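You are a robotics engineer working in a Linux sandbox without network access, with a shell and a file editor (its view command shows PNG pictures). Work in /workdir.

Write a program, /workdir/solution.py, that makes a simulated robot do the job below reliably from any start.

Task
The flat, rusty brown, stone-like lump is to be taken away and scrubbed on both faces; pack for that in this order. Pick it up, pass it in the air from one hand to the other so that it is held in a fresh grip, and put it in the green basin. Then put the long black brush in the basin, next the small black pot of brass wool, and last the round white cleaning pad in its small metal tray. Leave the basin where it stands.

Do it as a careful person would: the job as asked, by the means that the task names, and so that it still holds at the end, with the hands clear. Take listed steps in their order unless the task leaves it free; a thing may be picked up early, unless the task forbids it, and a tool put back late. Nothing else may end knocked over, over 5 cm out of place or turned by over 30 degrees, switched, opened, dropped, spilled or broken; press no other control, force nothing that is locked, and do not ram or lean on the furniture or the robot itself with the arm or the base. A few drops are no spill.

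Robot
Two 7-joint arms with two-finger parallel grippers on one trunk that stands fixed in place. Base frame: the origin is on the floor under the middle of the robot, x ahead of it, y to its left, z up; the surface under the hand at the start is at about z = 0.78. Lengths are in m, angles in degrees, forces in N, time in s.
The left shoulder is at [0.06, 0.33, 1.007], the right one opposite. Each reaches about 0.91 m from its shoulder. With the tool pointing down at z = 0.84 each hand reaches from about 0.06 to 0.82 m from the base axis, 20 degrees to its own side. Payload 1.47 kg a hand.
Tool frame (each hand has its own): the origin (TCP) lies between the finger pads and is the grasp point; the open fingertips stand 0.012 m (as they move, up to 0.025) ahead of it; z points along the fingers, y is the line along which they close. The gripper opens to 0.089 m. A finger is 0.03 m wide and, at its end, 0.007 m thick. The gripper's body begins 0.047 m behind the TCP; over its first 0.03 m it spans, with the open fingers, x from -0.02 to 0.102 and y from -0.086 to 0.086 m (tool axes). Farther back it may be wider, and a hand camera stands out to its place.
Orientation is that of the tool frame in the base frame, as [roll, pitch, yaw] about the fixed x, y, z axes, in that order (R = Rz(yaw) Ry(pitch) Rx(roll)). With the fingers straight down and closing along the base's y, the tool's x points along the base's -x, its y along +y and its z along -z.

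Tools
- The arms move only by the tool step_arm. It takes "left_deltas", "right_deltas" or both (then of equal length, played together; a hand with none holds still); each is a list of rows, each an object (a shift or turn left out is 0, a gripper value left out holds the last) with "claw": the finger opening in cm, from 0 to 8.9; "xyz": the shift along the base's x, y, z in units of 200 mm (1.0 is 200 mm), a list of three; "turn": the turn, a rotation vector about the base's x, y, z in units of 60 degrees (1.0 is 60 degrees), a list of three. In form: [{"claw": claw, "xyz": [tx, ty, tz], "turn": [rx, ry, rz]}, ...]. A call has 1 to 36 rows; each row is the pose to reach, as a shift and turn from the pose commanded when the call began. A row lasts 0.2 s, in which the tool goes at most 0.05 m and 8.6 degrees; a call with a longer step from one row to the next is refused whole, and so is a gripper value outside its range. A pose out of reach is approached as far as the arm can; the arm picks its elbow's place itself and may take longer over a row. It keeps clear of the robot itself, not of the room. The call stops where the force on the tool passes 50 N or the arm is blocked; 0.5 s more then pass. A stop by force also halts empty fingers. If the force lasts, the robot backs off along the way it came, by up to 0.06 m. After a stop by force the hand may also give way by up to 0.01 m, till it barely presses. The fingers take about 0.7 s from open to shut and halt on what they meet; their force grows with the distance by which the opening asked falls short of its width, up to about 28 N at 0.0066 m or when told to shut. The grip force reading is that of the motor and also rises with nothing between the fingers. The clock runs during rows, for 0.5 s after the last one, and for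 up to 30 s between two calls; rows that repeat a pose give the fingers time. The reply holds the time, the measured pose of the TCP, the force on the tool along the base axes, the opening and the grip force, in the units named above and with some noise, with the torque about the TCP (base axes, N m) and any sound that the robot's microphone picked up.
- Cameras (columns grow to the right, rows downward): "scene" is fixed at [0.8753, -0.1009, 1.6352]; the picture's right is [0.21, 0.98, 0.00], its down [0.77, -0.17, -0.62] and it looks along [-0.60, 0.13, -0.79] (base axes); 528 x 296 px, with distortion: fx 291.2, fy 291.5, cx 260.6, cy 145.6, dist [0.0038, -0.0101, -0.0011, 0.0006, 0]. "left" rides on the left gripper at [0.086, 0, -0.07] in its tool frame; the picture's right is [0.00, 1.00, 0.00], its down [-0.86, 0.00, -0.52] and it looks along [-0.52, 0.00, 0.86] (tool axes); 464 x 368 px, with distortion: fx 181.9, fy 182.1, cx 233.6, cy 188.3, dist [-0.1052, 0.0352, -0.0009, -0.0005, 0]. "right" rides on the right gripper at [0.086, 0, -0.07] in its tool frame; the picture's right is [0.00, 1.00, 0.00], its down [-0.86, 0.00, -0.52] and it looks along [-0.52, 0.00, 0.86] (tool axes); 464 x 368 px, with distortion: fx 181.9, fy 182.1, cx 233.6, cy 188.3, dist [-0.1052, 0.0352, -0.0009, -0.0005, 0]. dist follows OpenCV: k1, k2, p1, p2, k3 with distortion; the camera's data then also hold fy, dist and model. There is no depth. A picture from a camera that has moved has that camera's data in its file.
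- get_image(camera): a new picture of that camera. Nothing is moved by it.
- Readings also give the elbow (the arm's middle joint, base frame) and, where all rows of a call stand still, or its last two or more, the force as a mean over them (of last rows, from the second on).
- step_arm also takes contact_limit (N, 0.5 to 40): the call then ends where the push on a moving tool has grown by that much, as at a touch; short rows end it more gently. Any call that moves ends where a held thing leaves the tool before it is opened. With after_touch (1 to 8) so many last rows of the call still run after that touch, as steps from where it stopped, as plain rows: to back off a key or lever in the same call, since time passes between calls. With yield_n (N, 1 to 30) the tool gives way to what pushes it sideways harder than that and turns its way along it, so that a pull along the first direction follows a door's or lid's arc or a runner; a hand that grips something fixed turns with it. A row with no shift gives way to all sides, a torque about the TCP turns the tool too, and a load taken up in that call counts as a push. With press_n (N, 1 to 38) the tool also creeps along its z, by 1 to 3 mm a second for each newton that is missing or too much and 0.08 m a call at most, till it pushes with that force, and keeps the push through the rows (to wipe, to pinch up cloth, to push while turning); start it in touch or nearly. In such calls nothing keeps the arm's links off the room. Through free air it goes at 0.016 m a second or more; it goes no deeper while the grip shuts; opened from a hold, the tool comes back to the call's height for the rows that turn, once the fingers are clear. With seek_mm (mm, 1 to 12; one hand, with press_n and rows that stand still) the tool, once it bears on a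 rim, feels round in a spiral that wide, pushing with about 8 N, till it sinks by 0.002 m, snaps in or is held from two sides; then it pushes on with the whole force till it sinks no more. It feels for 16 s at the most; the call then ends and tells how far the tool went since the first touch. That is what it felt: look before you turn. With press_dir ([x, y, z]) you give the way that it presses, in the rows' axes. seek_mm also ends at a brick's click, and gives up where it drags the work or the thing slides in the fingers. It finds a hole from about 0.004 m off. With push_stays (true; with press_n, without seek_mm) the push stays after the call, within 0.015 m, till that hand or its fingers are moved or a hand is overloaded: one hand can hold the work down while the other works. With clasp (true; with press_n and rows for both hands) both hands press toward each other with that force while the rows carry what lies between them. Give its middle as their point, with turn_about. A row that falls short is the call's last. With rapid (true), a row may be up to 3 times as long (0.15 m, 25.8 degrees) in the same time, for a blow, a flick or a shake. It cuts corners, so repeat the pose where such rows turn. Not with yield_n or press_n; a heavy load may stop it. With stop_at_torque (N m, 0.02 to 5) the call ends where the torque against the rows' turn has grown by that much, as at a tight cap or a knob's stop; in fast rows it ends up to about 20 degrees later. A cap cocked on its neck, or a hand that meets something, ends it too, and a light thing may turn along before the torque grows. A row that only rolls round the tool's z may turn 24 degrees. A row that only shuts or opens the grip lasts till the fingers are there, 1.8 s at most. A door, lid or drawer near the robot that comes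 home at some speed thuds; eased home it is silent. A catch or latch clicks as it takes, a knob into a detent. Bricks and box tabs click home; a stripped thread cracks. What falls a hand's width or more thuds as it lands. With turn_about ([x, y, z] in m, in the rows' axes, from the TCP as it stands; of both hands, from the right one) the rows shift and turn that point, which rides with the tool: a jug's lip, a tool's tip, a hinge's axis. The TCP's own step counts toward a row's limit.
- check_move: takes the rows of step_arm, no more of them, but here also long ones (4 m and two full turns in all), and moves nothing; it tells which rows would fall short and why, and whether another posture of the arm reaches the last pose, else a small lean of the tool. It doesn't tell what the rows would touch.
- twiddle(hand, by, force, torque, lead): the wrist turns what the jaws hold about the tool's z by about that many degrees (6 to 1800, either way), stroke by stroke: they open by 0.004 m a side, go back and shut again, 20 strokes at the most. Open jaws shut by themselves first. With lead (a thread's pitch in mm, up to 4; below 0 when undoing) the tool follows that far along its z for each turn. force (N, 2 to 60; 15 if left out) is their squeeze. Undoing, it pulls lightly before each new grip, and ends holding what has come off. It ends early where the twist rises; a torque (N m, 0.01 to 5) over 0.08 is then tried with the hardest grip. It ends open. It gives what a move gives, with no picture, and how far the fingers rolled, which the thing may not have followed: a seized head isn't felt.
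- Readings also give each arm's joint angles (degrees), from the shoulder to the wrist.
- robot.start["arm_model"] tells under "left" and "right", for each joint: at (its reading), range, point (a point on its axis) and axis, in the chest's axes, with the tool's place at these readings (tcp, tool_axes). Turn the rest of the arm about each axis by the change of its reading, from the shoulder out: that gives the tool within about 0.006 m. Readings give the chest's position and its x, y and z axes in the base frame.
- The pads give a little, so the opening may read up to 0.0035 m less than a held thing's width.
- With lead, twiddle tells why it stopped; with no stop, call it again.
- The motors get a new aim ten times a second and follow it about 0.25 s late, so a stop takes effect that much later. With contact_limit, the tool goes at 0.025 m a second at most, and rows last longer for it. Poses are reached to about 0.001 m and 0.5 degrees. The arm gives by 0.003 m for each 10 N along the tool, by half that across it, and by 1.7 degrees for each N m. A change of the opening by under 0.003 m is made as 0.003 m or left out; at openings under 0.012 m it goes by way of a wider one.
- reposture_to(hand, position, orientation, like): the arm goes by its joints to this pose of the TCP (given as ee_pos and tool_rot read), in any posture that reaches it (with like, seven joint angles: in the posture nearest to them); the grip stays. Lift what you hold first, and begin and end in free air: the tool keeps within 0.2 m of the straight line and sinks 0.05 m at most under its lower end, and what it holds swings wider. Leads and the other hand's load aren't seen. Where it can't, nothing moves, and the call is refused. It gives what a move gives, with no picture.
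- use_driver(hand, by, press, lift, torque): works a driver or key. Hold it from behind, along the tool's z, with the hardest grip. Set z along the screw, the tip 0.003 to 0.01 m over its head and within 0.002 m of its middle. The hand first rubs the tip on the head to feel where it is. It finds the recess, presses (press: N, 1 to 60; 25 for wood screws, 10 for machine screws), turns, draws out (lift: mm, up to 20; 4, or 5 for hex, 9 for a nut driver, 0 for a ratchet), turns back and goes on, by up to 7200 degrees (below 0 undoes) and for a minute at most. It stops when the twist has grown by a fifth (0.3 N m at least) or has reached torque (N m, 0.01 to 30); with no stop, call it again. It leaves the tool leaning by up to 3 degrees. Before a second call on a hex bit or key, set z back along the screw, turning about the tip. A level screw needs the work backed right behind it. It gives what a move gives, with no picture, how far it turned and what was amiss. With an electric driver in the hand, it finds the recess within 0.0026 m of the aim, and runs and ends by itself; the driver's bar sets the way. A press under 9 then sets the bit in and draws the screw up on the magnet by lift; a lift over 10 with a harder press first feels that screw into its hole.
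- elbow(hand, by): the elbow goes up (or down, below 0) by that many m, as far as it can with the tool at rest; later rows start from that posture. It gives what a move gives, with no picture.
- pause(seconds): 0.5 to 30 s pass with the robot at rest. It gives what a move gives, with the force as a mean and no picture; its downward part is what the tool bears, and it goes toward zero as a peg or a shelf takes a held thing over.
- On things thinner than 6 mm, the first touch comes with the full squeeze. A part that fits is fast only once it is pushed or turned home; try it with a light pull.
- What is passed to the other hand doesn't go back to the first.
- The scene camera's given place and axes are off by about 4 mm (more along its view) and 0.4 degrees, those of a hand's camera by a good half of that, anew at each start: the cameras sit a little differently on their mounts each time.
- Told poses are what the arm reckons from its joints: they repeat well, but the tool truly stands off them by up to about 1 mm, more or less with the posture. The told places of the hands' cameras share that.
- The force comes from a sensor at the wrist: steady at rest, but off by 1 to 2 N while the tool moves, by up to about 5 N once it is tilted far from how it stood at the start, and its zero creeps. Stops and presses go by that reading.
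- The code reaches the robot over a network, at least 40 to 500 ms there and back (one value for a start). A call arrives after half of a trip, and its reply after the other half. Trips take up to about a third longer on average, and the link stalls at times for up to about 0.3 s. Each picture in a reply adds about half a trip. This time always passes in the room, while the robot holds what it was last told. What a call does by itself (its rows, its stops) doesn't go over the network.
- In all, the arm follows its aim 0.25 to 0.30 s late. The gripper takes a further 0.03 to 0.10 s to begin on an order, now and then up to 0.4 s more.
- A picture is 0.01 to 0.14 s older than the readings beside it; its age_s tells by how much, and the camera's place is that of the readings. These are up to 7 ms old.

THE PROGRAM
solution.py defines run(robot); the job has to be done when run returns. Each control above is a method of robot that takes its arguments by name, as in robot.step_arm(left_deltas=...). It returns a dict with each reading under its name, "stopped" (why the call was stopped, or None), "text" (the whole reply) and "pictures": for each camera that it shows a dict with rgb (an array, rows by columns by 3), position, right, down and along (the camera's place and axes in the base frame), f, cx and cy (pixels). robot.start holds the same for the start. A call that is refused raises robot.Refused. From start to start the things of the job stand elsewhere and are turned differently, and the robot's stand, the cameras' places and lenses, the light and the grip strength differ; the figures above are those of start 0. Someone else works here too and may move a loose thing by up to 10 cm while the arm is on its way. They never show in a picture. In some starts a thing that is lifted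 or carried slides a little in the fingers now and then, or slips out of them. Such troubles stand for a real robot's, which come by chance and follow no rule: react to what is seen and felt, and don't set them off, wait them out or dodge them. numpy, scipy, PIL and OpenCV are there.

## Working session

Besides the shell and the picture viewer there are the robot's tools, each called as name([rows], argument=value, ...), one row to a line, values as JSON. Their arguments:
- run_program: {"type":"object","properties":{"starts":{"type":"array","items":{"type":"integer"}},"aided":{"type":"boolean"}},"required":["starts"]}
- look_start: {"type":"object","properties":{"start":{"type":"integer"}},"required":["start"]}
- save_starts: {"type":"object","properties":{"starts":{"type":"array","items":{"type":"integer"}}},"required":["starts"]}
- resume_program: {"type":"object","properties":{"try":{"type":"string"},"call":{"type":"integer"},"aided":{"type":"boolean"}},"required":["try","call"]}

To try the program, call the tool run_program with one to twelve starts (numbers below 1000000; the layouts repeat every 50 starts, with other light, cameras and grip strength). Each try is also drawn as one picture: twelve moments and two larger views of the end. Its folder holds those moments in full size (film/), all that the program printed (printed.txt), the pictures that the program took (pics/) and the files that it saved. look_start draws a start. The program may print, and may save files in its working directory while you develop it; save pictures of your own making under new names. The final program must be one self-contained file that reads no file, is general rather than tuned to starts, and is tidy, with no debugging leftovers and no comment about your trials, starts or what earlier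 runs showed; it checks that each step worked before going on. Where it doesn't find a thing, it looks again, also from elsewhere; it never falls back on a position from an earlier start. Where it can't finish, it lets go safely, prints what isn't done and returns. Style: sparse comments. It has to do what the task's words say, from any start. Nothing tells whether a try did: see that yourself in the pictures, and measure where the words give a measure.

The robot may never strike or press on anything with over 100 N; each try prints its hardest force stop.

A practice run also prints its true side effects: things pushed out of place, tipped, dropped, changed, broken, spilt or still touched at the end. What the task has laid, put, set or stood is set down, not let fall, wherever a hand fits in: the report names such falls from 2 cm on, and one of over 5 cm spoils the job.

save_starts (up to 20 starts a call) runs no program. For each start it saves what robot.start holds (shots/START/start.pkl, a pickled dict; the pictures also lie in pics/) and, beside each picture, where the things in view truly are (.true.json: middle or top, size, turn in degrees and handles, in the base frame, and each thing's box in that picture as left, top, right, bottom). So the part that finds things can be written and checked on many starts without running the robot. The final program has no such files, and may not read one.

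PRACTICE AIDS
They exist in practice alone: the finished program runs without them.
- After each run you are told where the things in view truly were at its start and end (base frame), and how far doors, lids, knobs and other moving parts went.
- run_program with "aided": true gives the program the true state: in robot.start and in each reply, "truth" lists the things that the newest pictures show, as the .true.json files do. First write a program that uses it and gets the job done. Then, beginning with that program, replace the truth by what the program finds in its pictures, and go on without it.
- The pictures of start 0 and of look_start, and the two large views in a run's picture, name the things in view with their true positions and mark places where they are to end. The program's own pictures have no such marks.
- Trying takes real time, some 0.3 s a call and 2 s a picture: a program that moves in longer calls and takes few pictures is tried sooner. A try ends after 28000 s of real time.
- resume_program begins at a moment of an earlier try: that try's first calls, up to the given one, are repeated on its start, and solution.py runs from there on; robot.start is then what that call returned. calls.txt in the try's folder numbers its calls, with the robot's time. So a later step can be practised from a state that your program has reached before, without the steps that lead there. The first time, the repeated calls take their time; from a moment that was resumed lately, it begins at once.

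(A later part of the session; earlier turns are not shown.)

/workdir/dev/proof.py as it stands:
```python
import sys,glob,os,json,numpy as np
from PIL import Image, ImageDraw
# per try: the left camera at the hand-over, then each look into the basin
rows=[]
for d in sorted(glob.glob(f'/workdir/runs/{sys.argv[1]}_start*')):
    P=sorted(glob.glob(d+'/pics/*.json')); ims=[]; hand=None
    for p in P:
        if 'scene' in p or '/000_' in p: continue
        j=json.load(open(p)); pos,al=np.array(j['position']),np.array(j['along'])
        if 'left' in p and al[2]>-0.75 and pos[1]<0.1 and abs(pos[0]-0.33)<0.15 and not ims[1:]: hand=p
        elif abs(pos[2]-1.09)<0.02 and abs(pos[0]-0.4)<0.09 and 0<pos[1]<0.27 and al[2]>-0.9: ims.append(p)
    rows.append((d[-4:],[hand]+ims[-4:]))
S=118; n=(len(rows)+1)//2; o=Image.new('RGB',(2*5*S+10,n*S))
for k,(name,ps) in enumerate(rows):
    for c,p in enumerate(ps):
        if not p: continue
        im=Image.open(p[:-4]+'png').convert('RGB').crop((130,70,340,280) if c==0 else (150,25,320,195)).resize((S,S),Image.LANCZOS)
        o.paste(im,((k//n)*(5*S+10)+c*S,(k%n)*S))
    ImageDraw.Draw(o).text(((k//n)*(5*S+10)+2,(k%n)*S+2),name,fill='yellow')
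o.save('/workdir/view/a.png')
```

View /workdir/view/a.png

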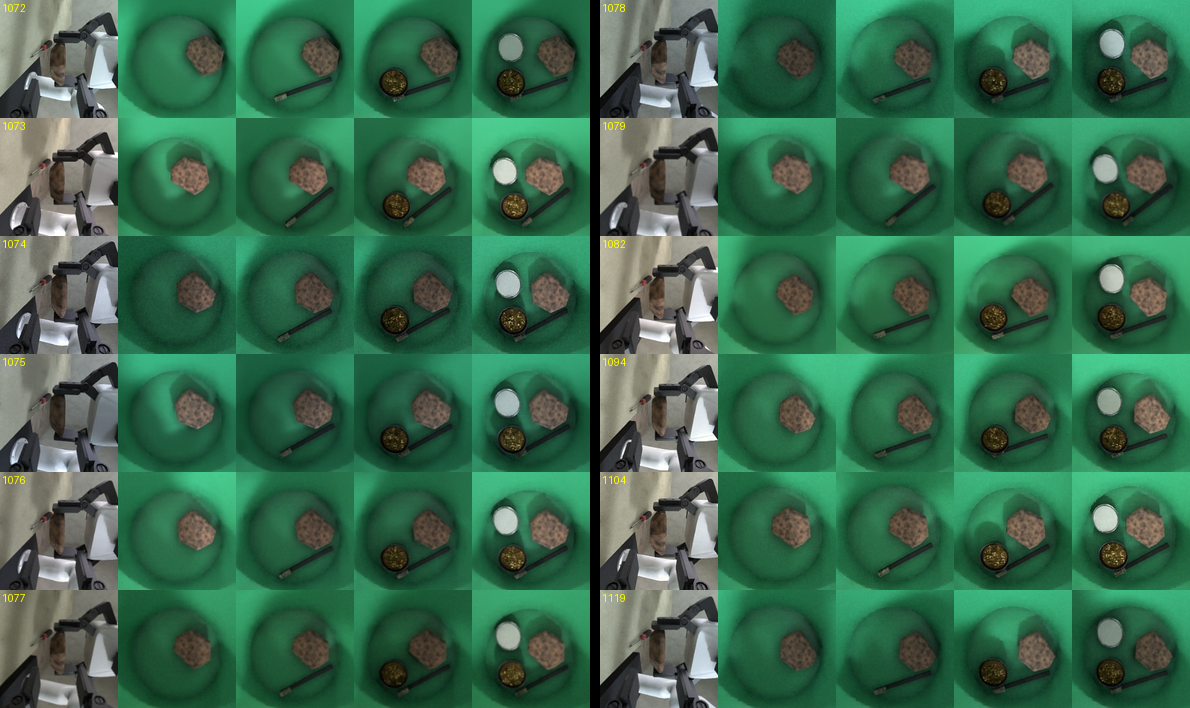

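run_program(starts=[1080,1081,1083,1084,1085,1086,1087,1088,1089,1090,1091,1092])

```text
start 1080: the program ran to its end; ended at 319 s after 125 calls; force stops 0; side effects: none; picture: runs/071_start1080/film.png
truly, at the start (base frame, m): rusty scrap iron lump middle [0.366, -0.203, 0.792], turned 110.0 degrees; basin top [0.39, 0.08, 0.784], turned 90.0 degrees; flux brush middle [0.67, -0.065, 0.789], turned 94.0 degrees; brass wool tip cleaner middle [0.59, 0.08, 0.795], turned 90.0 degrees; alcohol pad middle [0.685, 0.091, 0.787], turned 85.0 degrees; basin middle [0.39, 0.08, 0.833], turned 90.0 degrees; insulating tape middle [0.55, -0.215, 0.789], turned 90.0 degrees; lid middle [0.57, -0.12, 0.798], turned 90.0 degrees; rosin tin middle [0.57, -0.12, 0.79], turned 90.0 degrees; tube neck board middle [0.585, -0.331, 0.789], turned 90.0 degrees; soldering iron middle [0.623, 0.18, 0.825], turned -180.0 degrees; soldering station middle [0.594, 0.33, 0.83], turned 90.0 degrees; solder reel middle [0.616, -0.022, 0.794], turned 70.0 degrees
truly, at the end (base frame, m): rusty scrap iron lump middle [0.395, 0.025, 0.796], turned 29.0 degrees; basin top [0.39, 0.08, 0.784], turned 90.0 degrees; flux brush middle [0.338, 0.083, 0.793], turned 83.0 degrees; brass wool tip cleaner middle [0.387, 0.129, 0.799], turned 78.0 degrees; alcohol pad middle [0.459, 0.093, 0.791], turned -22.0 degrees; cross screwdriver middle [0.28, -0.5, 0.795], turned 90.0 degrees; soldering station plug middle [0.57, 0.603, 0.88], turned 0.0 degrees; soldering station cord middle [0.564, 0.51, 0.794]; soldering station middle [0.594, 0.33, 0.83], turned 90.0 degrees; anode cap middle [0.595, -0.495, 0.787], turned 90.0 degrees; tube neck board middle [0.585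, -0.331, 0.789], turned 90.0 degrees
truly, parts that move: soldering station switch turns from -12 (shut) to 12 (open) degrees: -12 at the start, -12 to -12 on the way, -12 at the end; temperature dial turns from 0 (shut) to 270 (open) degrees: 0 at the start, 0 to 0 on the way, 0 at the end
the pot of brass wool slipped from the left hand; fetching it again
All four things are in the basin.

start 1081: the program ran to its end; ended at 283 s after 122 calls; force stops 0; side effects: none; picture: runs/071_start1081/film.png
truly, at the start (base frame, m): rusty scrap iron lump middle [0.354, -0.229, 0.792], turned 170.0 degrees; basin top [0.39, 0.08, 0.784], turned 90.0 degrees; flux brush middle [0.495, -0.352, 0.789], turned -107.0 degrees; brass wool tip cleaner middle [0.59, 0.08, 0.795], turned 90.0 degrees; alcohol pad middle [0.675, 0.09, 0.787], turned 90.0 degrees; basin middle [0.39, 0.08, 0.833], turned 90.0 degrees; insulating tape middle [0.55, -0.215, 0.789], turned 90.0 degrees; tube neck board middle [0.585, -0.331, 0.789], turned 90.0 degrees; solder reel middle [0.616, -0.022, 0.794], turned 70.0 degrees; soldering iron middle [0.623, 0.18, 0.825], turned -180.0 degrees; lid middle [0.57, -0.12, 0.798], turned 90.0 degrees; rosin tin middle [0.57, -0.12, 0.79], turned 90.0 degrees; cross screwdriver middle [0.28, -0.5, 0.795], turned 90.0 degrees; soldering iron stand middle [0.63, 0.18, 0.807], turned 90.0 degrees; soldering station middle [0.594, 0.33, 0.83], turned 90.0 degrees
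truly, at the end (base frame, m): rusty scrap iron lump middle [0.39, 0.032, 0.796], turned 34.0 degrees; basin top [0.39, 0.08, 0.784], turned 90.0 degrees; flux brush middle [0.342, 0.104, 0.793], turned -119.0 degrees; brass wool tip cleaner middle [0.395, 0.123, 0.799], turned 31.0 degrees; alcohol pad middle [0.458, 0.093, 0.791], turned -27.0 degrees; cross screwdriver middle [0.28, -0.5, 0.795], turned 90.0 degrees; soldering station plug middle [0.57, 0.603, 0.88], turned 0.0 degrees; soldering station cord middle [0.564, 0.51, 0.794]; soldering station middle [0.594, 0.33, 0.83], turned 90.0 degrees; anode cap middle [0.595, -0.495, 0.787], turned 90.0 degrees; tube neck board middle [0.585, -0.331, 0.789], turned 90.0 degrees
truly, parts that move: soldering station switch turns from -12 (shut) to 12 (open) degrees: -12 at the start, -12 to -12 on the way, -12 at the end; temperature dial turns from 0 (shut) to 270 (open) degrees: 0 at the start, 0 to 0 on the way, 0 at the end
All four things are in the basin.

start 1083: the program ran to its end; ended at 263 s after 112 calls; force stops 0; side effects: none; picture: runs/071_start1083/film.png
truly, at the start (base frame, m): rusty scrap iron lump middle [0.337, -0.301, 0.792], turned -111.0 degrees; basin top [0.34, 0.08, 0.784], turned 90.0 degrees; flux brush middle [0.62, -0.065, 0.789], turned 94.0 degrees; brass wool tip cleaner middle [0.54, 0.08, 0.795], turned 90.0 degrees; alcohol pad middle [0.631, 0.09, 0.787], turned 51.0 degrees; lid middle [0.52, -0.12, 0.798], turned 90.0 degrees; basin middle [0.34, 0.08, 0.833], turned 90.0 degrees; insulating tape middle [0.5, -0.215, 0.789], turned 90.0 degrees; rosin tin middle [0.52, -0.12, 0.79], turned 90.0 degrees; solder reel middle [0.566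, -0.022, 0.794], turned 70.0 degrees; tube neck board middle [0.535, -0.331, 0.789], turned 90.0 degrees; soldering iron middle [0.573, 0.18, 0.825], turned -180.0 degrees
truly, at the end (base frame, m): rusty scrap iron lump middle [0.342, 0.031, 0.796], turned -145.0 degrees; basin top [0.34, 0.08, 0.784], turned 90.0 degrees; flux brush middle [0.284, 0.083, 0.793], turned 88.0 degrees; brass wool tip cleaner middle [0.342, 0.131, 0.799], turned -71.0 degrees; alcohol pad middle [0.409, 0.087, 0.791], turned -60.0 degrees; cross screwdriver middle [0.23, -0.5, 0.795], turned 90.0 degrees; soldering station plug middle [0.52, 0.603, 0.88], turned 0.0 degrees; soldering station cord middle [0.514, 0.51, 0.794]; soldering station middle [0.544, 0.33, 0.83], turned 90.0 degrees; anode cap middle [0.545, -0.495, 0.787], turned 90.0 degrees; tube neck board middle [0.535, -0.331, 0.789], turned 90.0 degrees; temperature dial middle [0.618, 0.348, 0.813], turned to 0.0 degrees (shut 0.0, open 270.0); degaussing lead middle [0.599, -0.606, 0.8]; insulating tape middle [0.5, -0.215, 0.789], turned 90.0 degrees; soldering station switch middle [0.611, 0.294, 0.814], turned to -12.0 degrees (shut -12.0, open 12.0); tube screw middle [0.571, -0.732, 0.837], turned 99.0 degrees
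truly, parts that move: temperature dial turns from 0 (shut) to 270 (open) degrees: 0 at the start, 0 to 0 on the way, 0 at the end; soldering station switch turns from -12 (shut) to 12 (open) degrees: -12 at the start, -12 to -12 on the way, -12 at the end
All four things are in the basin.

start 1084: the program ran to its end; ended at 350 s after 144 calls; force stops 0; side effects: none; picture: runs/071_start1084/film.png
truly, at the start (base frame, m): rusty scrap iron lump middle [0.279, -0.254, 0.792], turned 165.0 degrees; basin top [0.34, 0.13, 0.784], turned 90.0 degrees; flux brush middle [0.62, -0.015, 0.789], turned 94.0 degrees; brass wool tip cleaner middle [0.54, 0.13, 0.795], turned 90.0 degrees; alcohol pad middle [0.646, 0.138, 0.787], turned 31.0 degrees; basin middle [0.34, 0.13, 0.833], turned 90.0 degrees; soldering iron middle [0.573, 0.23, 0.825], turned -180.0 degrees; insulating tape middle [0.5, -0.165, 0.789], turned 90.0 degrees; solder reel middle [0.566, 0.028, 0.794], turned 70.0 degrees; lid middle [0.52, -0.07, 0.798], turned 90.0 degrees; soldering iron stand middle [0.58, 0.23, 0.807], turned 90.0 degrees; rosin tin middle [0.52, -0.07, 0.79], turned 90.0 degrees; soldering station middle [0.544, 0.38, 0.83], turned 90.0 degrees; tube neck board middle [0.535, -0.281, 0.789], turned 90.0 degrees; soldering station switch middle [0.611, 0.344, 0.814], turned to -12.0 degrees (shut -12.0, open 12.0)
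truly, at the end (base frame, m): rusty scrap iron lump middle [0.344, 0.054, 0.796], turned 11.0 degrees; basin top [0.343, 0.13, 0.784], turned 88.0 degrees; flux brush middle [0.289, 0.137, 0.793], turned 83.0 degrees; brass wool tip cleaner middle [0.343, 0.177, 0.799], turned 75.0 degrees; alcohol pad middle [0.39, 0.132, 0.791], turned -4.0 degrees; cross screwdriver middle [0.23, -0.45, 0.795], turned 90.0 degrees; soldering station plug middle [0.52, 0.653, 0.88], turned 0.0 degrees; soldering station middle [0.544, 0.38, 0.83], turned 90.0 degrees; soldering station cord middle [0.514, 0.56, 0.794]; anode cap middle [0.545, -0.445, 0.787], turned 90.0 degrees; degaussing lead middle [0.599, -0.556, 0.8]; temperature dial middle [0.618, 0.398, 0.813], turned to 0.0 degrees (shut 0.0, open 270.0); tube neck board middle [0.535, -0.281, 0.789], turned 90.0 degrees; soldering station switch middle [0.611, 0.344, 0.814], turned to -12.0 degrees (shut -12.0, open 12.0); basin middle [0.343, 0.13, 0.833], turned 88.0 degrees
truly, parts that move: soldering station switch turns from -12 (shut) to 12 (open) degrees: -12 at the start, -12 to -12 on the way, -12 at the end; temperature dial turns from 0 (shut) to 270 (open) degrees: 0 at the start, 0 to 0 on the way, 0 at the end
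the rusty lump slipped from the right hand; fetching it again
the basin was pushed 1.9 cm aside; drawing it back
All four things are in the basin.

start 1085: the program ran to its end; ended at 268 s after 111 calls; force stops 0; side effects: none; picture: runs/071_start1085/film.png
truly, at the start (base frame, m): rusty scrap iron lump middle [0.307, -0.199, 0.792], turned 54.0 degrees; basin top [0.34, 0.18, 0.784], turned 90.0 degrees; flux brush middle [0.62, 0.035, 0.789], turned 94.0 degrees; brass wool tip cleaner middle [0.54, 0.18, 0.795], turned 90.0 degrees; alcohol pad middle [0.832, 0.242, 0.787], turned 78.0 degrees; basin middle [0.34, 0.18, 0.833], turned 90.0 degrees; insulating tape middle [0.5, -0.115, 0.789], turned 90.0 degrees; lid middle [0.52, -0.02, 0.798], turned 90.0 degrees; tube neck board middle [0.535, -0.231, 0.789], turned 90.0 degrees
truly, at the end (base frame, m): rusty scrap iron lump middle [0.343, 0.132, 0.796], turned -141.0 degrees; basin top [0.34, 0.18, 0.784], turned 90.0 degrees; flux brush middle [0.288, 0.189, 0.793], turned 82.0 degrees; brass wool tip cleaner middle [0.338, 0.229, 0.799], turned 62.0 degrees; alcohol pad middle [0.404, 0.192, 0.791], turned 90.0 degrees; cross screwdriver middle [0.23, -0.4, 0.795], turned 90.0 degrees; soldering station middle [0.544, 0.43, 0.83], turned 90.0 degrees; soldering station plug middle [0.52, 0.703, 0.88], turned 0.0 degrees; soldering station cord middle [0.514, 0.61, 0.794]; anode cap middle [0.545, -0.395, 0.787], turned 90.0 degrees; basin middle [0.34, 0.18, 0.833], turned 90.0 degrees; temperature dial middle [0.619, 0.448, 0.813], turned to 0.0 degrees (shut 0.0, open 270.0); soldering station switch middle [0.611, 0.394, 0.814], turned to -12.0 degrees (shut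 -12.0, open 12.0); soldering iron middle [0.573, 0.28, 0.825], turned -180.0 degrees; tube neck board middle [0.535, -0.231, 0.789], turned 90.0 degrees
truly, parts that move: temperature dial turns from 0 (shut) to 270 (open) degrees: 0 at the start, 0 to 0 on the way, 0 at the end; soldering station switch turns from -12 (shut) to 12 (open) degrees: -12 at the start, -12 to -12 on the way, -12 at the end; bench power supply switch turns from -12 (shut) to 12 (open) degrees: -12 at the start, -12 to -12 on the way, -12 at the end
All four things are in the basin.

start 1086: the program ran to its end; ended at 269 s after 111 calls; force stops 0; side effects: none; picture: runs/071_start1086/film.png
truly, at the start (base frame, m): rusty scrap iron lump middle [0.413, -0.365, 0.792], turned 22.0 degrees; basin top [0.34, 0.13, 0.784], turned 90.0 degrees; flux brush middle [0.62, -0.015, 0.789], turned 94.0 degrees; brass wool tip cleaner middle [0.561, 0.136, 0.795], turned 176.0 degrees; alcohol pad middle [0.664, 0.151, 0.787], turned 88.0 degrees; basin middle [0.34, 0.13, 0.833], turned 90.0 degrees; soldering iron middle [0.573, 0.23, 0.825], turned -180.0 degrees; soldering station middle [0.544, 0.38, 0.83], turned 90.0 degrees; soldering iron stand middle [0.58, 0.23, 0.807], turned 90.0 degrees; lid middle [0.52, -0.07, 0.798], turned 90.0 degrees; solder reel middle [0.566, 0.027, 0.794], turned 70.0 degrees; insulating tape middle [0.5, -0.165, 0.789], turned 90.0 degrees; rosin tin middle [0.52, -0.07, 0.79], turned 90.0 degrees; soldering station switch middle [0.611, 0.344, 0.814], turned to -12.0 degrees (shut -12.0, open 12.0)
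truly, at the end (base frame, m): rusty scrap iron lump middle [0.346, 0.082, 0.796], turned -141.0 degrees; basin top [0.34, 0.13, 0.784], turned 90.0 degrees; flux brush middle [0.29, 0.134, 0.793], turned 85.0 degrees; brass wool tip cleaner middle [0.34, 0.179, 0.799], turned 111.0 degrees; alcohol pad middle [0.412, 0.143, 0.791], turned -48.0 degrees; cross screwdriver middle [0.23, -0.45, 0.795], turned 90.0 degrees; soldering station plug middle [0.52, 0.653, 0.88], turned 0.0 degrees; soldering station middle [0.544, 0.38, 0.83], turned 90.0 degrees; soldering station cord middle [0.514, 0.56, 0.794]; anode cap middle [0.545, -0.445, 0.787], turned 90.0 degrees; degaussing lead middle [0.599, -0.556, 0.8]; tube screw middle [0.57, -0.682, 0.837], turned 99.0 degrees; temperature dial middle [0.619, 0.398, 0.813], turned to 0.0 degrees (shut 0.0, open 270.0); tube neck board middle [0.535, -0.281, 0.789], turned 90.0 degrees; soldering station switch middle [0.611, 0.344, 0.814], turned to -12.0 degrees (shut -12.0, open 12.0); basin middle [0.34, 0.13, 0.833], turned 90.0 degrees
truly, parts that move: soldering station switch turns from -12 (shut) to 12 (open) degrees: -12 at the start, -12 to -12 on the way, -12 at the end; temperature dial turns from 0 (shut) to 270 (open) degrees: 0 at the start, 0 to 0 on the way, 0 at the end
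All four things are in the basin.

start 1087: the program ran to its end; ended at 323 s after 119 calls; force stops 0; side effects: none; picture: runs/071_start1087/film.png
truly, at the start (base frame, m): rusty scrap iron lump middle [0.283, -0.252, 0.792], turned 172.0 degrees; basin top [0.34, 0.13, 0.784], turned 90.0 degrees; flux brush middle [0.62, -0.015, 0.789], turned 94.0 degrees; brass wool tip cleaner middle [0.54, 0.13, 0.795], turned 90.0 degrees; alcohol pad middle [0.625, 0.14, 0.787], turned 90.0 degrees; basin middle [0.34, 0.13, 0.833], turned 90.0 degrees; insulating tape middle [0.5, -0.165, 0.789], turned 90.0 degrees; lid middle [0.52, -0.07, 0.798], turned 90.0 degrees; rosin tin middle [0.52, -0.07, 0.79], turned 90.0 degrees; tube neck board middle [0.535, -0.281, 0.789], turned 90.0 degrees
truly, at the end (base frame, m): rusty scrap iron lump middle [0.341, 0.078, 0.796], turned 29.0 degrees; basin top [0.34, 0.13, 0.784], turned 90.0 degrees; flux brush middle [0.284, 0.135, 0.793], turned 84.0 degrees; brass wool tip cleaner middle [0.339, 0.179, 0.799], turned 73.0 degrees; alcohol pad middle [0.405, 0.142, 0.791], turned -14.0 degrees; cross screwdriver middle [0.23, -0.45, 0.795], turned 90.0 degrees; soldering station middle [0.544, 0.38, 0.83], turned 90.0 degrees; soldering station cord middle [0.514, 0.56, 0.794]; anode cap middle [0.545, -0.445, 0.787], turned 90.0 degrees; degaussing lead middle [0.599, -0.556, 0.8]; tube neck board middle [0.535, -0.281, 0.789], turned 90.0 degrees; basin middle [0.34, 0.13, 0.833], turned 90.0 degrees
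truly, parts that move: soldering station switch turns from -12 (shut) to 12 (open) degrees: -12 at the start, -12 to -12 on the way, -12 at the end
All four things are in the basin.

start 1088: the program ran to its end; ended at 283 s after 119 calls; force stops 0; side effects: none; picture: runs/071_start1088/film.png
truly, at the start (base frame, m): rusty scrap iron lump middle [0.236, -0.205, 0.792], turned -73.0 degrees; basin top [0.34, 0.13, 0.784], turned 90.0 degrees; flux brush middle [0.62, -0.015, 0.789], turned 94.0 degrees; brass wool tip cleaner middle [0.54, 0.13, 0.795], turned 90.0 degrees; alcohol pad middle [0.635, 0.133, 0.787], turned 118.0 degrees; basin middle [0.34, 0.13, 0.833], turned 90.0 degrees; soldering station middle [0.544, 0.38, 0.83], turned 90.0 degrees; soldering iron middle [0.573, 0.23, 0.825], turned -180.0 degrees; insulating tape middle [0.5, -0.165, 0.789], turned 90.0 degrees; lid middle [0.52, -0.07, 0.798], turned 90.0 degrees; rosin tin middle [0.52, -0.07, 0.79], turned 90.0 degrees; soldering iron stand middle [0.58, 0.23, 0.807], turned 90.0 degrees; soldering station switch middle [0.611, 0.344, 0.814], turned to -12.0 degrees (shut -12.0, open 12.0); tube neck board middle [0.535, -0.281, 0.789], turned 90.0 degrees; solder reel middle [0.566, 0.028, 0.794], turned 70.0 degrees; temperature dial middle [0.618, 0.398, 0.813], turned to 0.0 degrees (shut 0.0, open 270.0)
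truly, at the end (base frame, m): rusty scrap iron lump middle [0.343, 0.079, 0.796], turned -141.0 degrees; basin top [0.34, 0.13, 0.784], turned 90.0 degrees; flux brush middle [0.289, 0.136, 0.793], turned 84.0 degrees; brass wool tip cleaner middle [0.338, 0.18, 0.799], turned 81.0 degrees; alcohol pad middle [0.407, 0.131, 0.791], turned -7.0 degrees; cross screwdriver middle [0.23, -0.45, 0.795], turned 90.0 degrees; soldering station plug middle [0.52, 0.653, 0.88], turned 0.0 degrees; soldering station middle [0.544, 0.38, 0.83], turned 90.0 degrees; soldering station cord middle [0.514, 0.56, 0.794]; anode cap middle [0.545, -0.445, 0.787], turned 90.0 degrees; degaussing lead middle [0.599, -0.556, 0.8]; tube screw middle [0.571, -0.682, 0.837], turned 99.0 degrees; temperature dial middle [0.618, 0.398, 0.813], turned to 0.0 degrees (shut 0.0, open 270.0); tube neck board middle [0.535, -0.281, 0.789], turned 90.0 degrees; soldering station switch middle [0.611, 0.344, 0.814], turned to -12.0 degrees (shut -12.0, open 12.0); basin middle [0.34, 0.13, 0.833], turned 90.0 degrees
truly, parts that move: soldering station switch turns from -12 (shut) to 12 (open) degrees: -12 at the start, -12 to -12 on the way, -12 at the end; temperature dial turns from 0 (shut) to 270 (open) degrees: 0 at the start, 0 to 0 on the way, 0 at the end
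All four things are in the basin.

start 1089: the program ran to its end; ended at 253 s after 110 calls; force stops 0; side effects: none; picture: runs/071_start1089/film.png
truly, at the start (base frame, m): rusty scrap iron lump middle [0.289, -0.135, 0.792], turned -87.0 degrees; basin top [0.34, 0.13, 0.784], turned 90.0 degrees; flux brush middle [0.62, -0.015, 0.789], turned 94.0 degrees; brass wool tip cleaner middle [0.62, 0.128, 0.795], turned -74.0 degrees; alcohol pad middle [0.86, 0.178, 0.787], turned 147.0 degrees; basin middle [0.34, 0.13, 0.833], turned 90.0 degrees; lid middle [0.52, -0.07, 0.798], turned 90.0 degrees; insulating tape middle [0.5, -0.165, 0.789], turned 90.0 degrees; rosin tin middle [0.52, -0.07, 0.79], turned 90.0 degrees; soldering iron middle [0.573, 0.23, 0.825], turned -180.0 degrees; tube neck board middle [0.535, -0.281, 0.789], turned 90.0 degrees; soldering station middle [0.544, 0.38, 0.83], turned 90.0 degrees; solder reel middle [0.566, 0.027, 0.794], turned 70.0 degrees; soldering iron stand middle [0.58, 0.23, 0.807], turned 90.0 degrees; soldering station switch middle [0.611, 0.344, 0.814], turned to -12.0 degrees (shut -12.0, open 12.0); thick cable offcut middle [0.678, -0.142, 0.784]
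truly, at the end (base frame, m): rusty scrap iron lump middle [0.343, 0.081, 0.796], turned -138.0 degrees; basin top [0.34, 0.13, 0.784], turned 90.0 degrees; flux brush middle [0.29, 0.133, 0.793], turned 84.0 degrees; brass wool tip cleaner middle [0.339, 0.179, 0.799], turned -50.0 degrees; alcohol pad middle [0.409, 0.142, 0.791], turned 151.0 degrees; cross screwdriver middle [0.23, -0.45, 0.795], turned 90.0 degrees; soldering station plug middle [0.52, 0.653, 0.88], turned 0.0 degrees; soldering station middle [0.544, 0.38, 0.83], turned 90.0 degrees; soldering station cord middle [0.514, 0.56, 0.794]; anode cap middle [0.545, -0.445, 0.787], turned 90.0 degrees; temperature dial middle [0.619, 0.398, 0.813], turned to 0.0 degrees (shut 0.0, open 270.0); tube neck board middle [0.535, -0.281, 0.789], turned 90.0 degrees; soldering station switch middle [0.611, 0.344, 0.814], turned to -12.0 degrees (shut -12.0, open 12.0); basin middle [0.34, 0.13, 0.833], turned 90.0 degrees
truly, parts that move: soldering station switch turns from -12 (shut) to 12 (open) degrees: -12 at the start, -12 to -12 on the way, -12 at the end; temperature dial turns from 0 (shut) to 270 (open) degrees: 0 at the start, 0 to 0 on the way, 0 at the end
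All four things are in the basin.

start 1090: the program ran to its end; ended at 290 s after 112 calls; force stops 0; side effects: none; picture: runs/071_start1090/film.png
truly, at the start (base frame, m): rusty scrap iron lump middle [0.308, -0.089, 0.792], turned -157.0 degrees; basin top [0.34, 0.18, 0.784], turned 90.0 degrees; flux brush middle [0.62, 0.035, 0.789], turned 94.0 degrees; brass wool tip cleaner middle [0.54, 0.18, 0.795], turned 90.0 degrees; alcohol pad middle [0.645, 0.167, 0.787], turned -94.0 degrees; lid middle [0.52, -0.02, 0.798], turned 90.0 degrees; insulating tape middle [0.5, -0.115, 0.789], turned 90.0 degrees; rosin tin middle [0.52, -0.02, 0.79], turned 90.0 degrees; basin middle [0.34, 0.18, 0.833], turned 90.0 degrees; solder reel middle [0.566, 0.078, 0.794], turned 70.0 degrees; tube neck board middle [0.535, -0.231, 0.789], turned 90.0 degrees; thick cable offcut middle [0.678, -0.092, 0.784]; capacitor discharger middle [0.677, 0.031, 0.787], turned 102.0 degrees; small circuit board middle [0.687, -0.162, 0.79], turned 111.0 degrees; screen wire middle [0.697, -0.26, 0.81]; soldering iron middle [0.573, 0.28, 0.825], turned -180.0 degrees
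truly, at the end (base frame, m): rusty scrap iron lump middle [0.34, 0.129, 0.796], turned 34.0 degrees; basin top [0.34, 0.18, 0.784], turned 90.0 degrees; flux brush middle [0.286, 0.19, 0.793], turned 82.0 degrees; brass wool tip cleaner middle [0.339, 0.229, 0.799], turned 52.0 degrees; alcohol pad middle [0.411, 0.193, 0.791], turned 137.0 degrees; cross screwdriver middle [0.23, -0.4, 0.795], turned 90.0 degrees; soldering station middle [0.544, 0.43, 0.83], turned 90.0 degrees; soldering station cord middle [0.514, 0.61, 0.794]; anode cap middle [0.545, -0.395, 0.787], turned 90.0 degrees; basin middle [0.34, 0.18, 0.833], turned 90.0 degrees; degaussing lead middle [0.599, -0.506, 0.8]; soldering iron middle [0.573, 0.28, 0.825], turned -180.0 degrees; tube neck board middle [0.535, -0.231, 0.789], turned 90.0 degrees
truly, parts that move: lighter lever slides from 0 (shut) to 3 (open) mm: -0 at the start, -0 to -0 on the way, -0 at the end; soldering station switch turns from -12 (shut) to 12 (open) degrees: -12 at the start, -12 to -12 on the way, -12 at the end; temperature dial turns from 0 (shut) to 270 (open) degrees: 0 at the start, 0 to 0 on the way, 0 at the end
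All four things are in the basin.

start 1091: the program ran to its end; ended at 269 s after 117 calls; force stops 0; side effects: none; picture: runs/071_start1091/film.png
truly, at the start (base frame, m): rusty scrap iron lump middle [0.323, -0.183, 0.792], turned 115.0 degrees; basin top [0.34, 0.13, 0.784], turned 90.0 degrees; flux brush middle [0.376, -0.073, 0.789], turned -162.0 degrees; brass wool tip cleaner middle [0.54, 0.13, 0.795], turned 90.0 degrees; alcohol pad middle [0.629, 0.123, 0.787], turned 83.0 degrees; basin middle [0.34, 0.13, 0.833], turned 90.0 degrees; soldering iron middle [0.573, 0.23, 0.825], turned -180.0 degrees; insulating tape middle [0.5, -0.165, 0.789], turned 90.0 degrees; lid middle [0.52, -0.07, 0.798], turned 90.0 degrees; soldering station middle [0.544, 0.38, 0.83], turned 90.0 degrees; soldering iron stand middle [0.58, 0.23, 0.807], turned 90.0 degrees; solder reel middle [0.566, 0.028, 0.794], turned 70.0 degrees; rosin tin middle [0.52, -0.07, 0.79], turned 90.0 degrees; tube neck board middle [0.535, -0.281, 0.789], turned 90.0 degrees; soldering station switch middle [0.611, 0.344, 0.814], turned to -12.0 degrees (shut -12.0, open 12.0)
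truly, at the end (base frame, m): rusty scrap iron lump middle [0.336, 0.082, 0.796], turned 37.0 degrees; basin top [0.34, 0.13, 0.784], turned 90.0 degrees; flux brush middle [0.296, 0.142, 0.793], turned 65.0 degrees; brass wool tip cleaner middle [0.361, 0.171, 0.799], turned 54.0 degrees; alcohol pad middle [0.27, 0.158, 0.794], turned 87.0 degrees; cross screwdriver middle [0.23, -0.45, 0.795], turned 90.0 degrees; soldering station plug middle [0.52, 0.653, 0.88], turned 0.0 degrees; soldering station middle [0.544, 0.38, 0.83], turned 90.0 degrees; soldering station cord middle [0.514, 0.56, 0.794]; anode cap middle [0.545, -0.445, 0.787], turned 90.0 degrees; temperature dial middle [0.618, 0.398, 0.813], turned to 0.0 degrees (shut 0.0, open 270.0); tube neck board middle [0.535, -0.281, 0.789], turned 90.0 degrees; soldering station switch middle [0.611, 0.344, 0.814], turned to -12.0 degrees (shut -12.0, open 12.0); basin middle [0.34, 0.13, 0.833], turned 90.0 degrees
truly, parts that move: soldering station switch turns from -12 (shut) to 12 (open) degrees: -12 at the start, -12 to -12 on the way, -12 at the end; temperature dial turns from 0 (shut) to 270 (open) degrees: 0 at the start, 0 to 0 on the way, 0 at the end
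All four things are in the basin.

start 1092: the program ran to its end; ended at 290 s after 119 calls; force stops 0; side effects: none; picture: runs/071_start1092/film.png
truly, at the start (base frame, m): rusty scrap iron lump middle [0.261, -0.123, 0.792], turned 146.0 degrees; basin top [0.34, 0.13, 0.784], turned 90.0 degrees; flux brush middle [0.342, -0.224, 0.789], turned -162.0 degrees; brass wool tip cleaner middle [0.54, 0.13, 0.795], turned 90.0 degrees; alcohol pad middle [0.834, 0.159, 0.787], turned 147.0 degrees; basin middle [0.34, 0.13, 0.833], turned 90.0 degrees; insulating tape middle [0.5, -0.165, 0.789], turned 90.0 degrees; lid middle [0.52, -0.07, 0.798], turned 90.0 degrees; rosin tin middle [0.52, -0.07, 0.79], turned 90.0 degrees; tube neck board middle [0.535, -0.281, 0.789], turned 90.0 degrees; soldering iron middle [0.573, 0.23, 0.825], turned -180.0 degrees; solder reel middle [0.566, 0.028, 0.794], turned 70.0 degrees; soldering station middle [0.544, 0.38, 0.83], turned 90.0 degrees
truly, at the end (base frame, m): rusty scrap iron lump middle [0.339, 0.079, 0.796], turned 35.0 degrees; basin top [0.34, 0.13, 0.784], turned 90.0 degrees; flux brush middle [0.286, 0.134, 0.793], turned 84.0 degrees; brass wool tip cleaner middle [0.339, 0.178, 0.799], turned 64.0 degrees; alcohol pad middle [0.409, 0.141, 0.791], turned 151.0 degrees; cross screwdriver middle [0.23, -0.45, 0.795], turned 90.0 degrees; soldering station plug middle [0.52, 0.653, 0.88], turned 0.0 degrees; soldering station middle [0.544, 0.38, 0.83], turned 90.0 degrees; soldering station cord middle [0.514, 0.56, 0.794]; anode cap middle [0.545, -0.445, 0.787], turned 90.0 degrees; degaussing lead middle [0.599, -0.556, 0.8]; tube screw middle [0.571, -0.682,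 0.837], turned 99.0 degrees; temperature dial middle [0.618, 0.398, 0.813], turned to 0.0 degrees (shut 0.0, open 270.0); tube neck board middle [0.535, -0.281, 0.789], turned 90.0 degrees; soldering station switch middle [0.611, 0.344, 0.814], turned to -12.0 degrees (shut -12.0, open 12.0); basin middle [0.34, 0.13, 0.833], turned 90.0 degrees
truly, parts that move: temperature dial turns from 0 (shut) to 270 (open) degrees: 0 at the start, 0 to 0 on the way, 0 at the end; soldering station switch turns from -12 (shut) to 12 (open) degrees: -12 at the start, -12 to -12 on the way, -12 at the end
All four things are in the basin.
```

```bash
cd /workdir/dev; python proof.py 071; cat /workdir/runs/071_start1084/calls.txt | sed -n 1,75p | cut -c1-170
```

```text
1 3.8 s reposture_to
2 7.5 s reposture_to
3 7.8 s get_image
4 11.9 s step_arm
5 12.2 s get_image
6 12.7 s get_image
7 17.6 s step_arm
8 21.4 s step_arm
9 21.7 s get_image
10 24.1 s step_arm
11 29.7 s step_arm
12 30.0 s get_image
13 32.8 s step_arm
14 34.6 s step_arm
15 34.9 s get_image
16 37.7 s step_arm
17 38.0 s get_image
18 40.4 s step_arm
19 46.0 s step_arm
20 46.3 s get_image
21 48.7 s step_arm
22 52.6 s step_arm
23 54.6 s step_arm
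24 56.4 s step_arm
25 57.5 s step_arm
26 60.5 s step_arm
27 62.5 s step_arm
28 63.6 s step_arm
29 64.6 s step_arm
30 66.2 s step_arm
31 66.5 s get_image
32 69.3 s step_arm
33 69.6 s get_image
34 73.1 s step_arm
35 73.4 s get_image
36 75.9 s step_arm
37 81.5 s step_arm
38 82.0 s get_image
39 84.3 s step_arm
40 87.9 s step_arm
41 89.8 s step_arm
42 91.5 s step_arm
43 92.6 s step_arm
44 95.6 s step_arm
45 102.8 s step_arm
46 104.9 s step_arm
47 109.1 s step_arm
48 113.3 s step_arm
49 115.5 s step_arm
50 115.8 s get_image
51 116.2 s get_image
52 118.5 s step_arm
53 123.1 s step_arm
54 124.5 s step_arm
55 125.7 s step_arm
56 126.9 s step_arm
57 129.0 s step_arm
58 133.2 s step_arm
59 135.0 s step_arm
60 138.9 s step_arm
61 139.2 s get_image
62 141.2 s step_arm
63 146.8 s step_arm
64 152.2 s step_arm
65 156.5 s step_arm
66 158.3 s step_arm
67 160.6 s step_arm
68 165.1 s step_arm
69 165.4 s get_image
70 167.2 s step_arm
71 170.2 s step_arm
72 175.4 s step_arm
73 179.4 s step_arm
74 181.2 s step_arm
75 183.5 s step_arm
```

View /workdir/view/a.png

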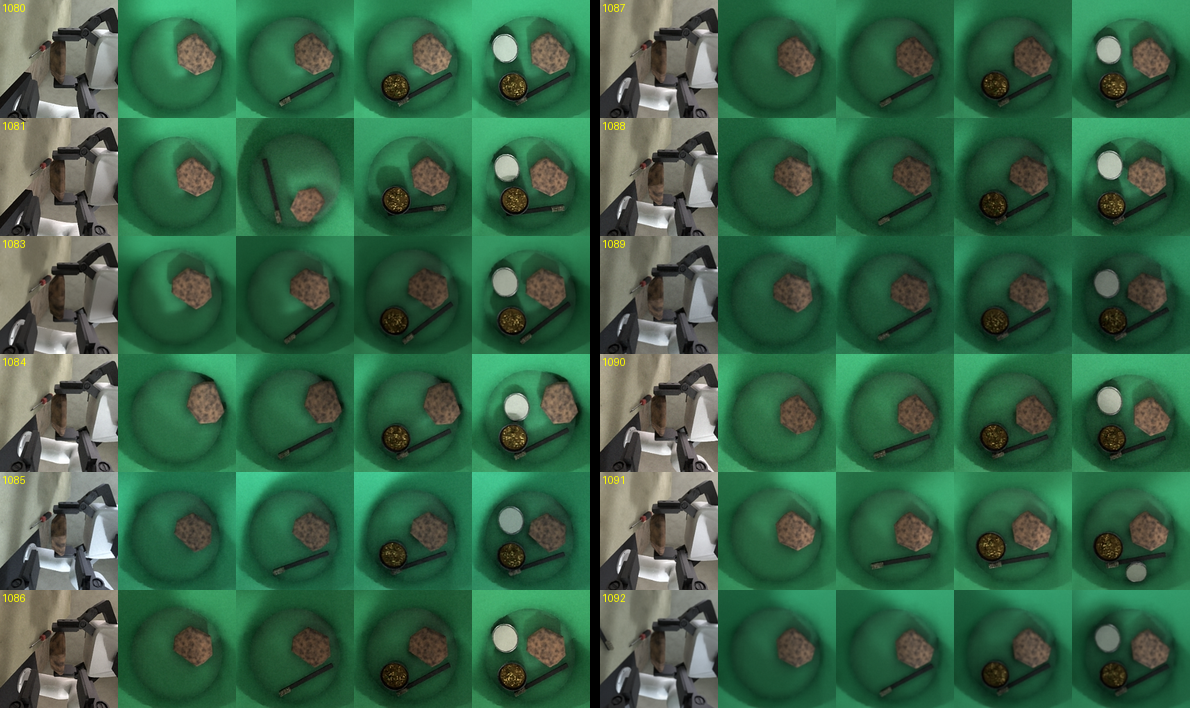

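```bash
cd /workdir/dev; python - <<'E'
import glob
from PIL import Image
ims=[]
for d,n in (('071_start1091',2),('071_start1084',None)):
    P=sorted(glob.glob(f'/workdir/runs/{d}/pics/*.png'))
    print(d,[p.split('/')[-1][:-4] for p in P])
P=sorted(glob.glob('/workdir/runs/071_start1091/pics/*left.png'))
a=Image.open(P[-1]).convert('RGB').crop((130,10,340,220)).resize((560,560),Image.LANCZOS)
F=sorted(glob.glob('/workdir/runs/071_start1091/film/*')); print(F)
P=sorted(glob.glob('/workdir/runs/071_start1084/pics/*left.png'))
b=Image.open(P[-1]).convert('RGB').crop((130,10,340,220)).resize((560,560),Image.LANCZOS)
o=Image.new('RGB',(1120,560)); o.paste(a,(0,0)); o.paste(b,(560,0)); o.save('/workdir/view/b.png')
E
```

```text
071_start1091 ['000_left', '000_right', '000_scene', '004_scene', '006_left', '007_scene', '011_right', '015_right', '032_right', '033_left', '046_scene', '057_left', '060_left', '064_right', '068_left', '074_left', '083_scene', '093_left', '094_scene', '097_left', '099_left', '104_left', '112_scene', '120_left', '121_scene', '123_left', '127_left', '136_scene', '144_left']
071_start1084 ['000_left', '000_right', '000_scene', '004_scene', '006_left', '007_scene', '011_right', '015_right', '018_right', '021_right', '026_right', '040_scene', '042_right', '045_right', '049_right', '066_right', '067_left', '079_scene', '090_left', '100_left', '103_left', '106_left', '110_left', '119_scene', '128_left', '129_scene', '131_left', '135_left', '144_scene', '152_left', '153_scene', '155_left', '159_left', '167_scene', '175_left']
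['/workdir/runs/071_start1091/film/00_0s.png', '/workdir/runs/071_start1091/film/01_12s.png', '/workdir/runs/071_start1091/film/02_39s.png', '/workdir/runs/071_start1091/film/03_55s.png', '/workdir/runs/071_start1091/film/04_76s.png', '/workdir/runs/071_start1091/film/05_100s.png', '/workdir/runs/071_start1091/film/06_125s.png', '/workdir/runs/071_start1091/film/07_151s.png', '/workdir/runs/071_start1091/film/08_174s.png', '/workdir/runs/071_start1091/film/09_205s.png', '/workdir/runs/071_start1091/film/10_249s.png', '/workdir/runs/071_start1091/film/11_269s.png']
```

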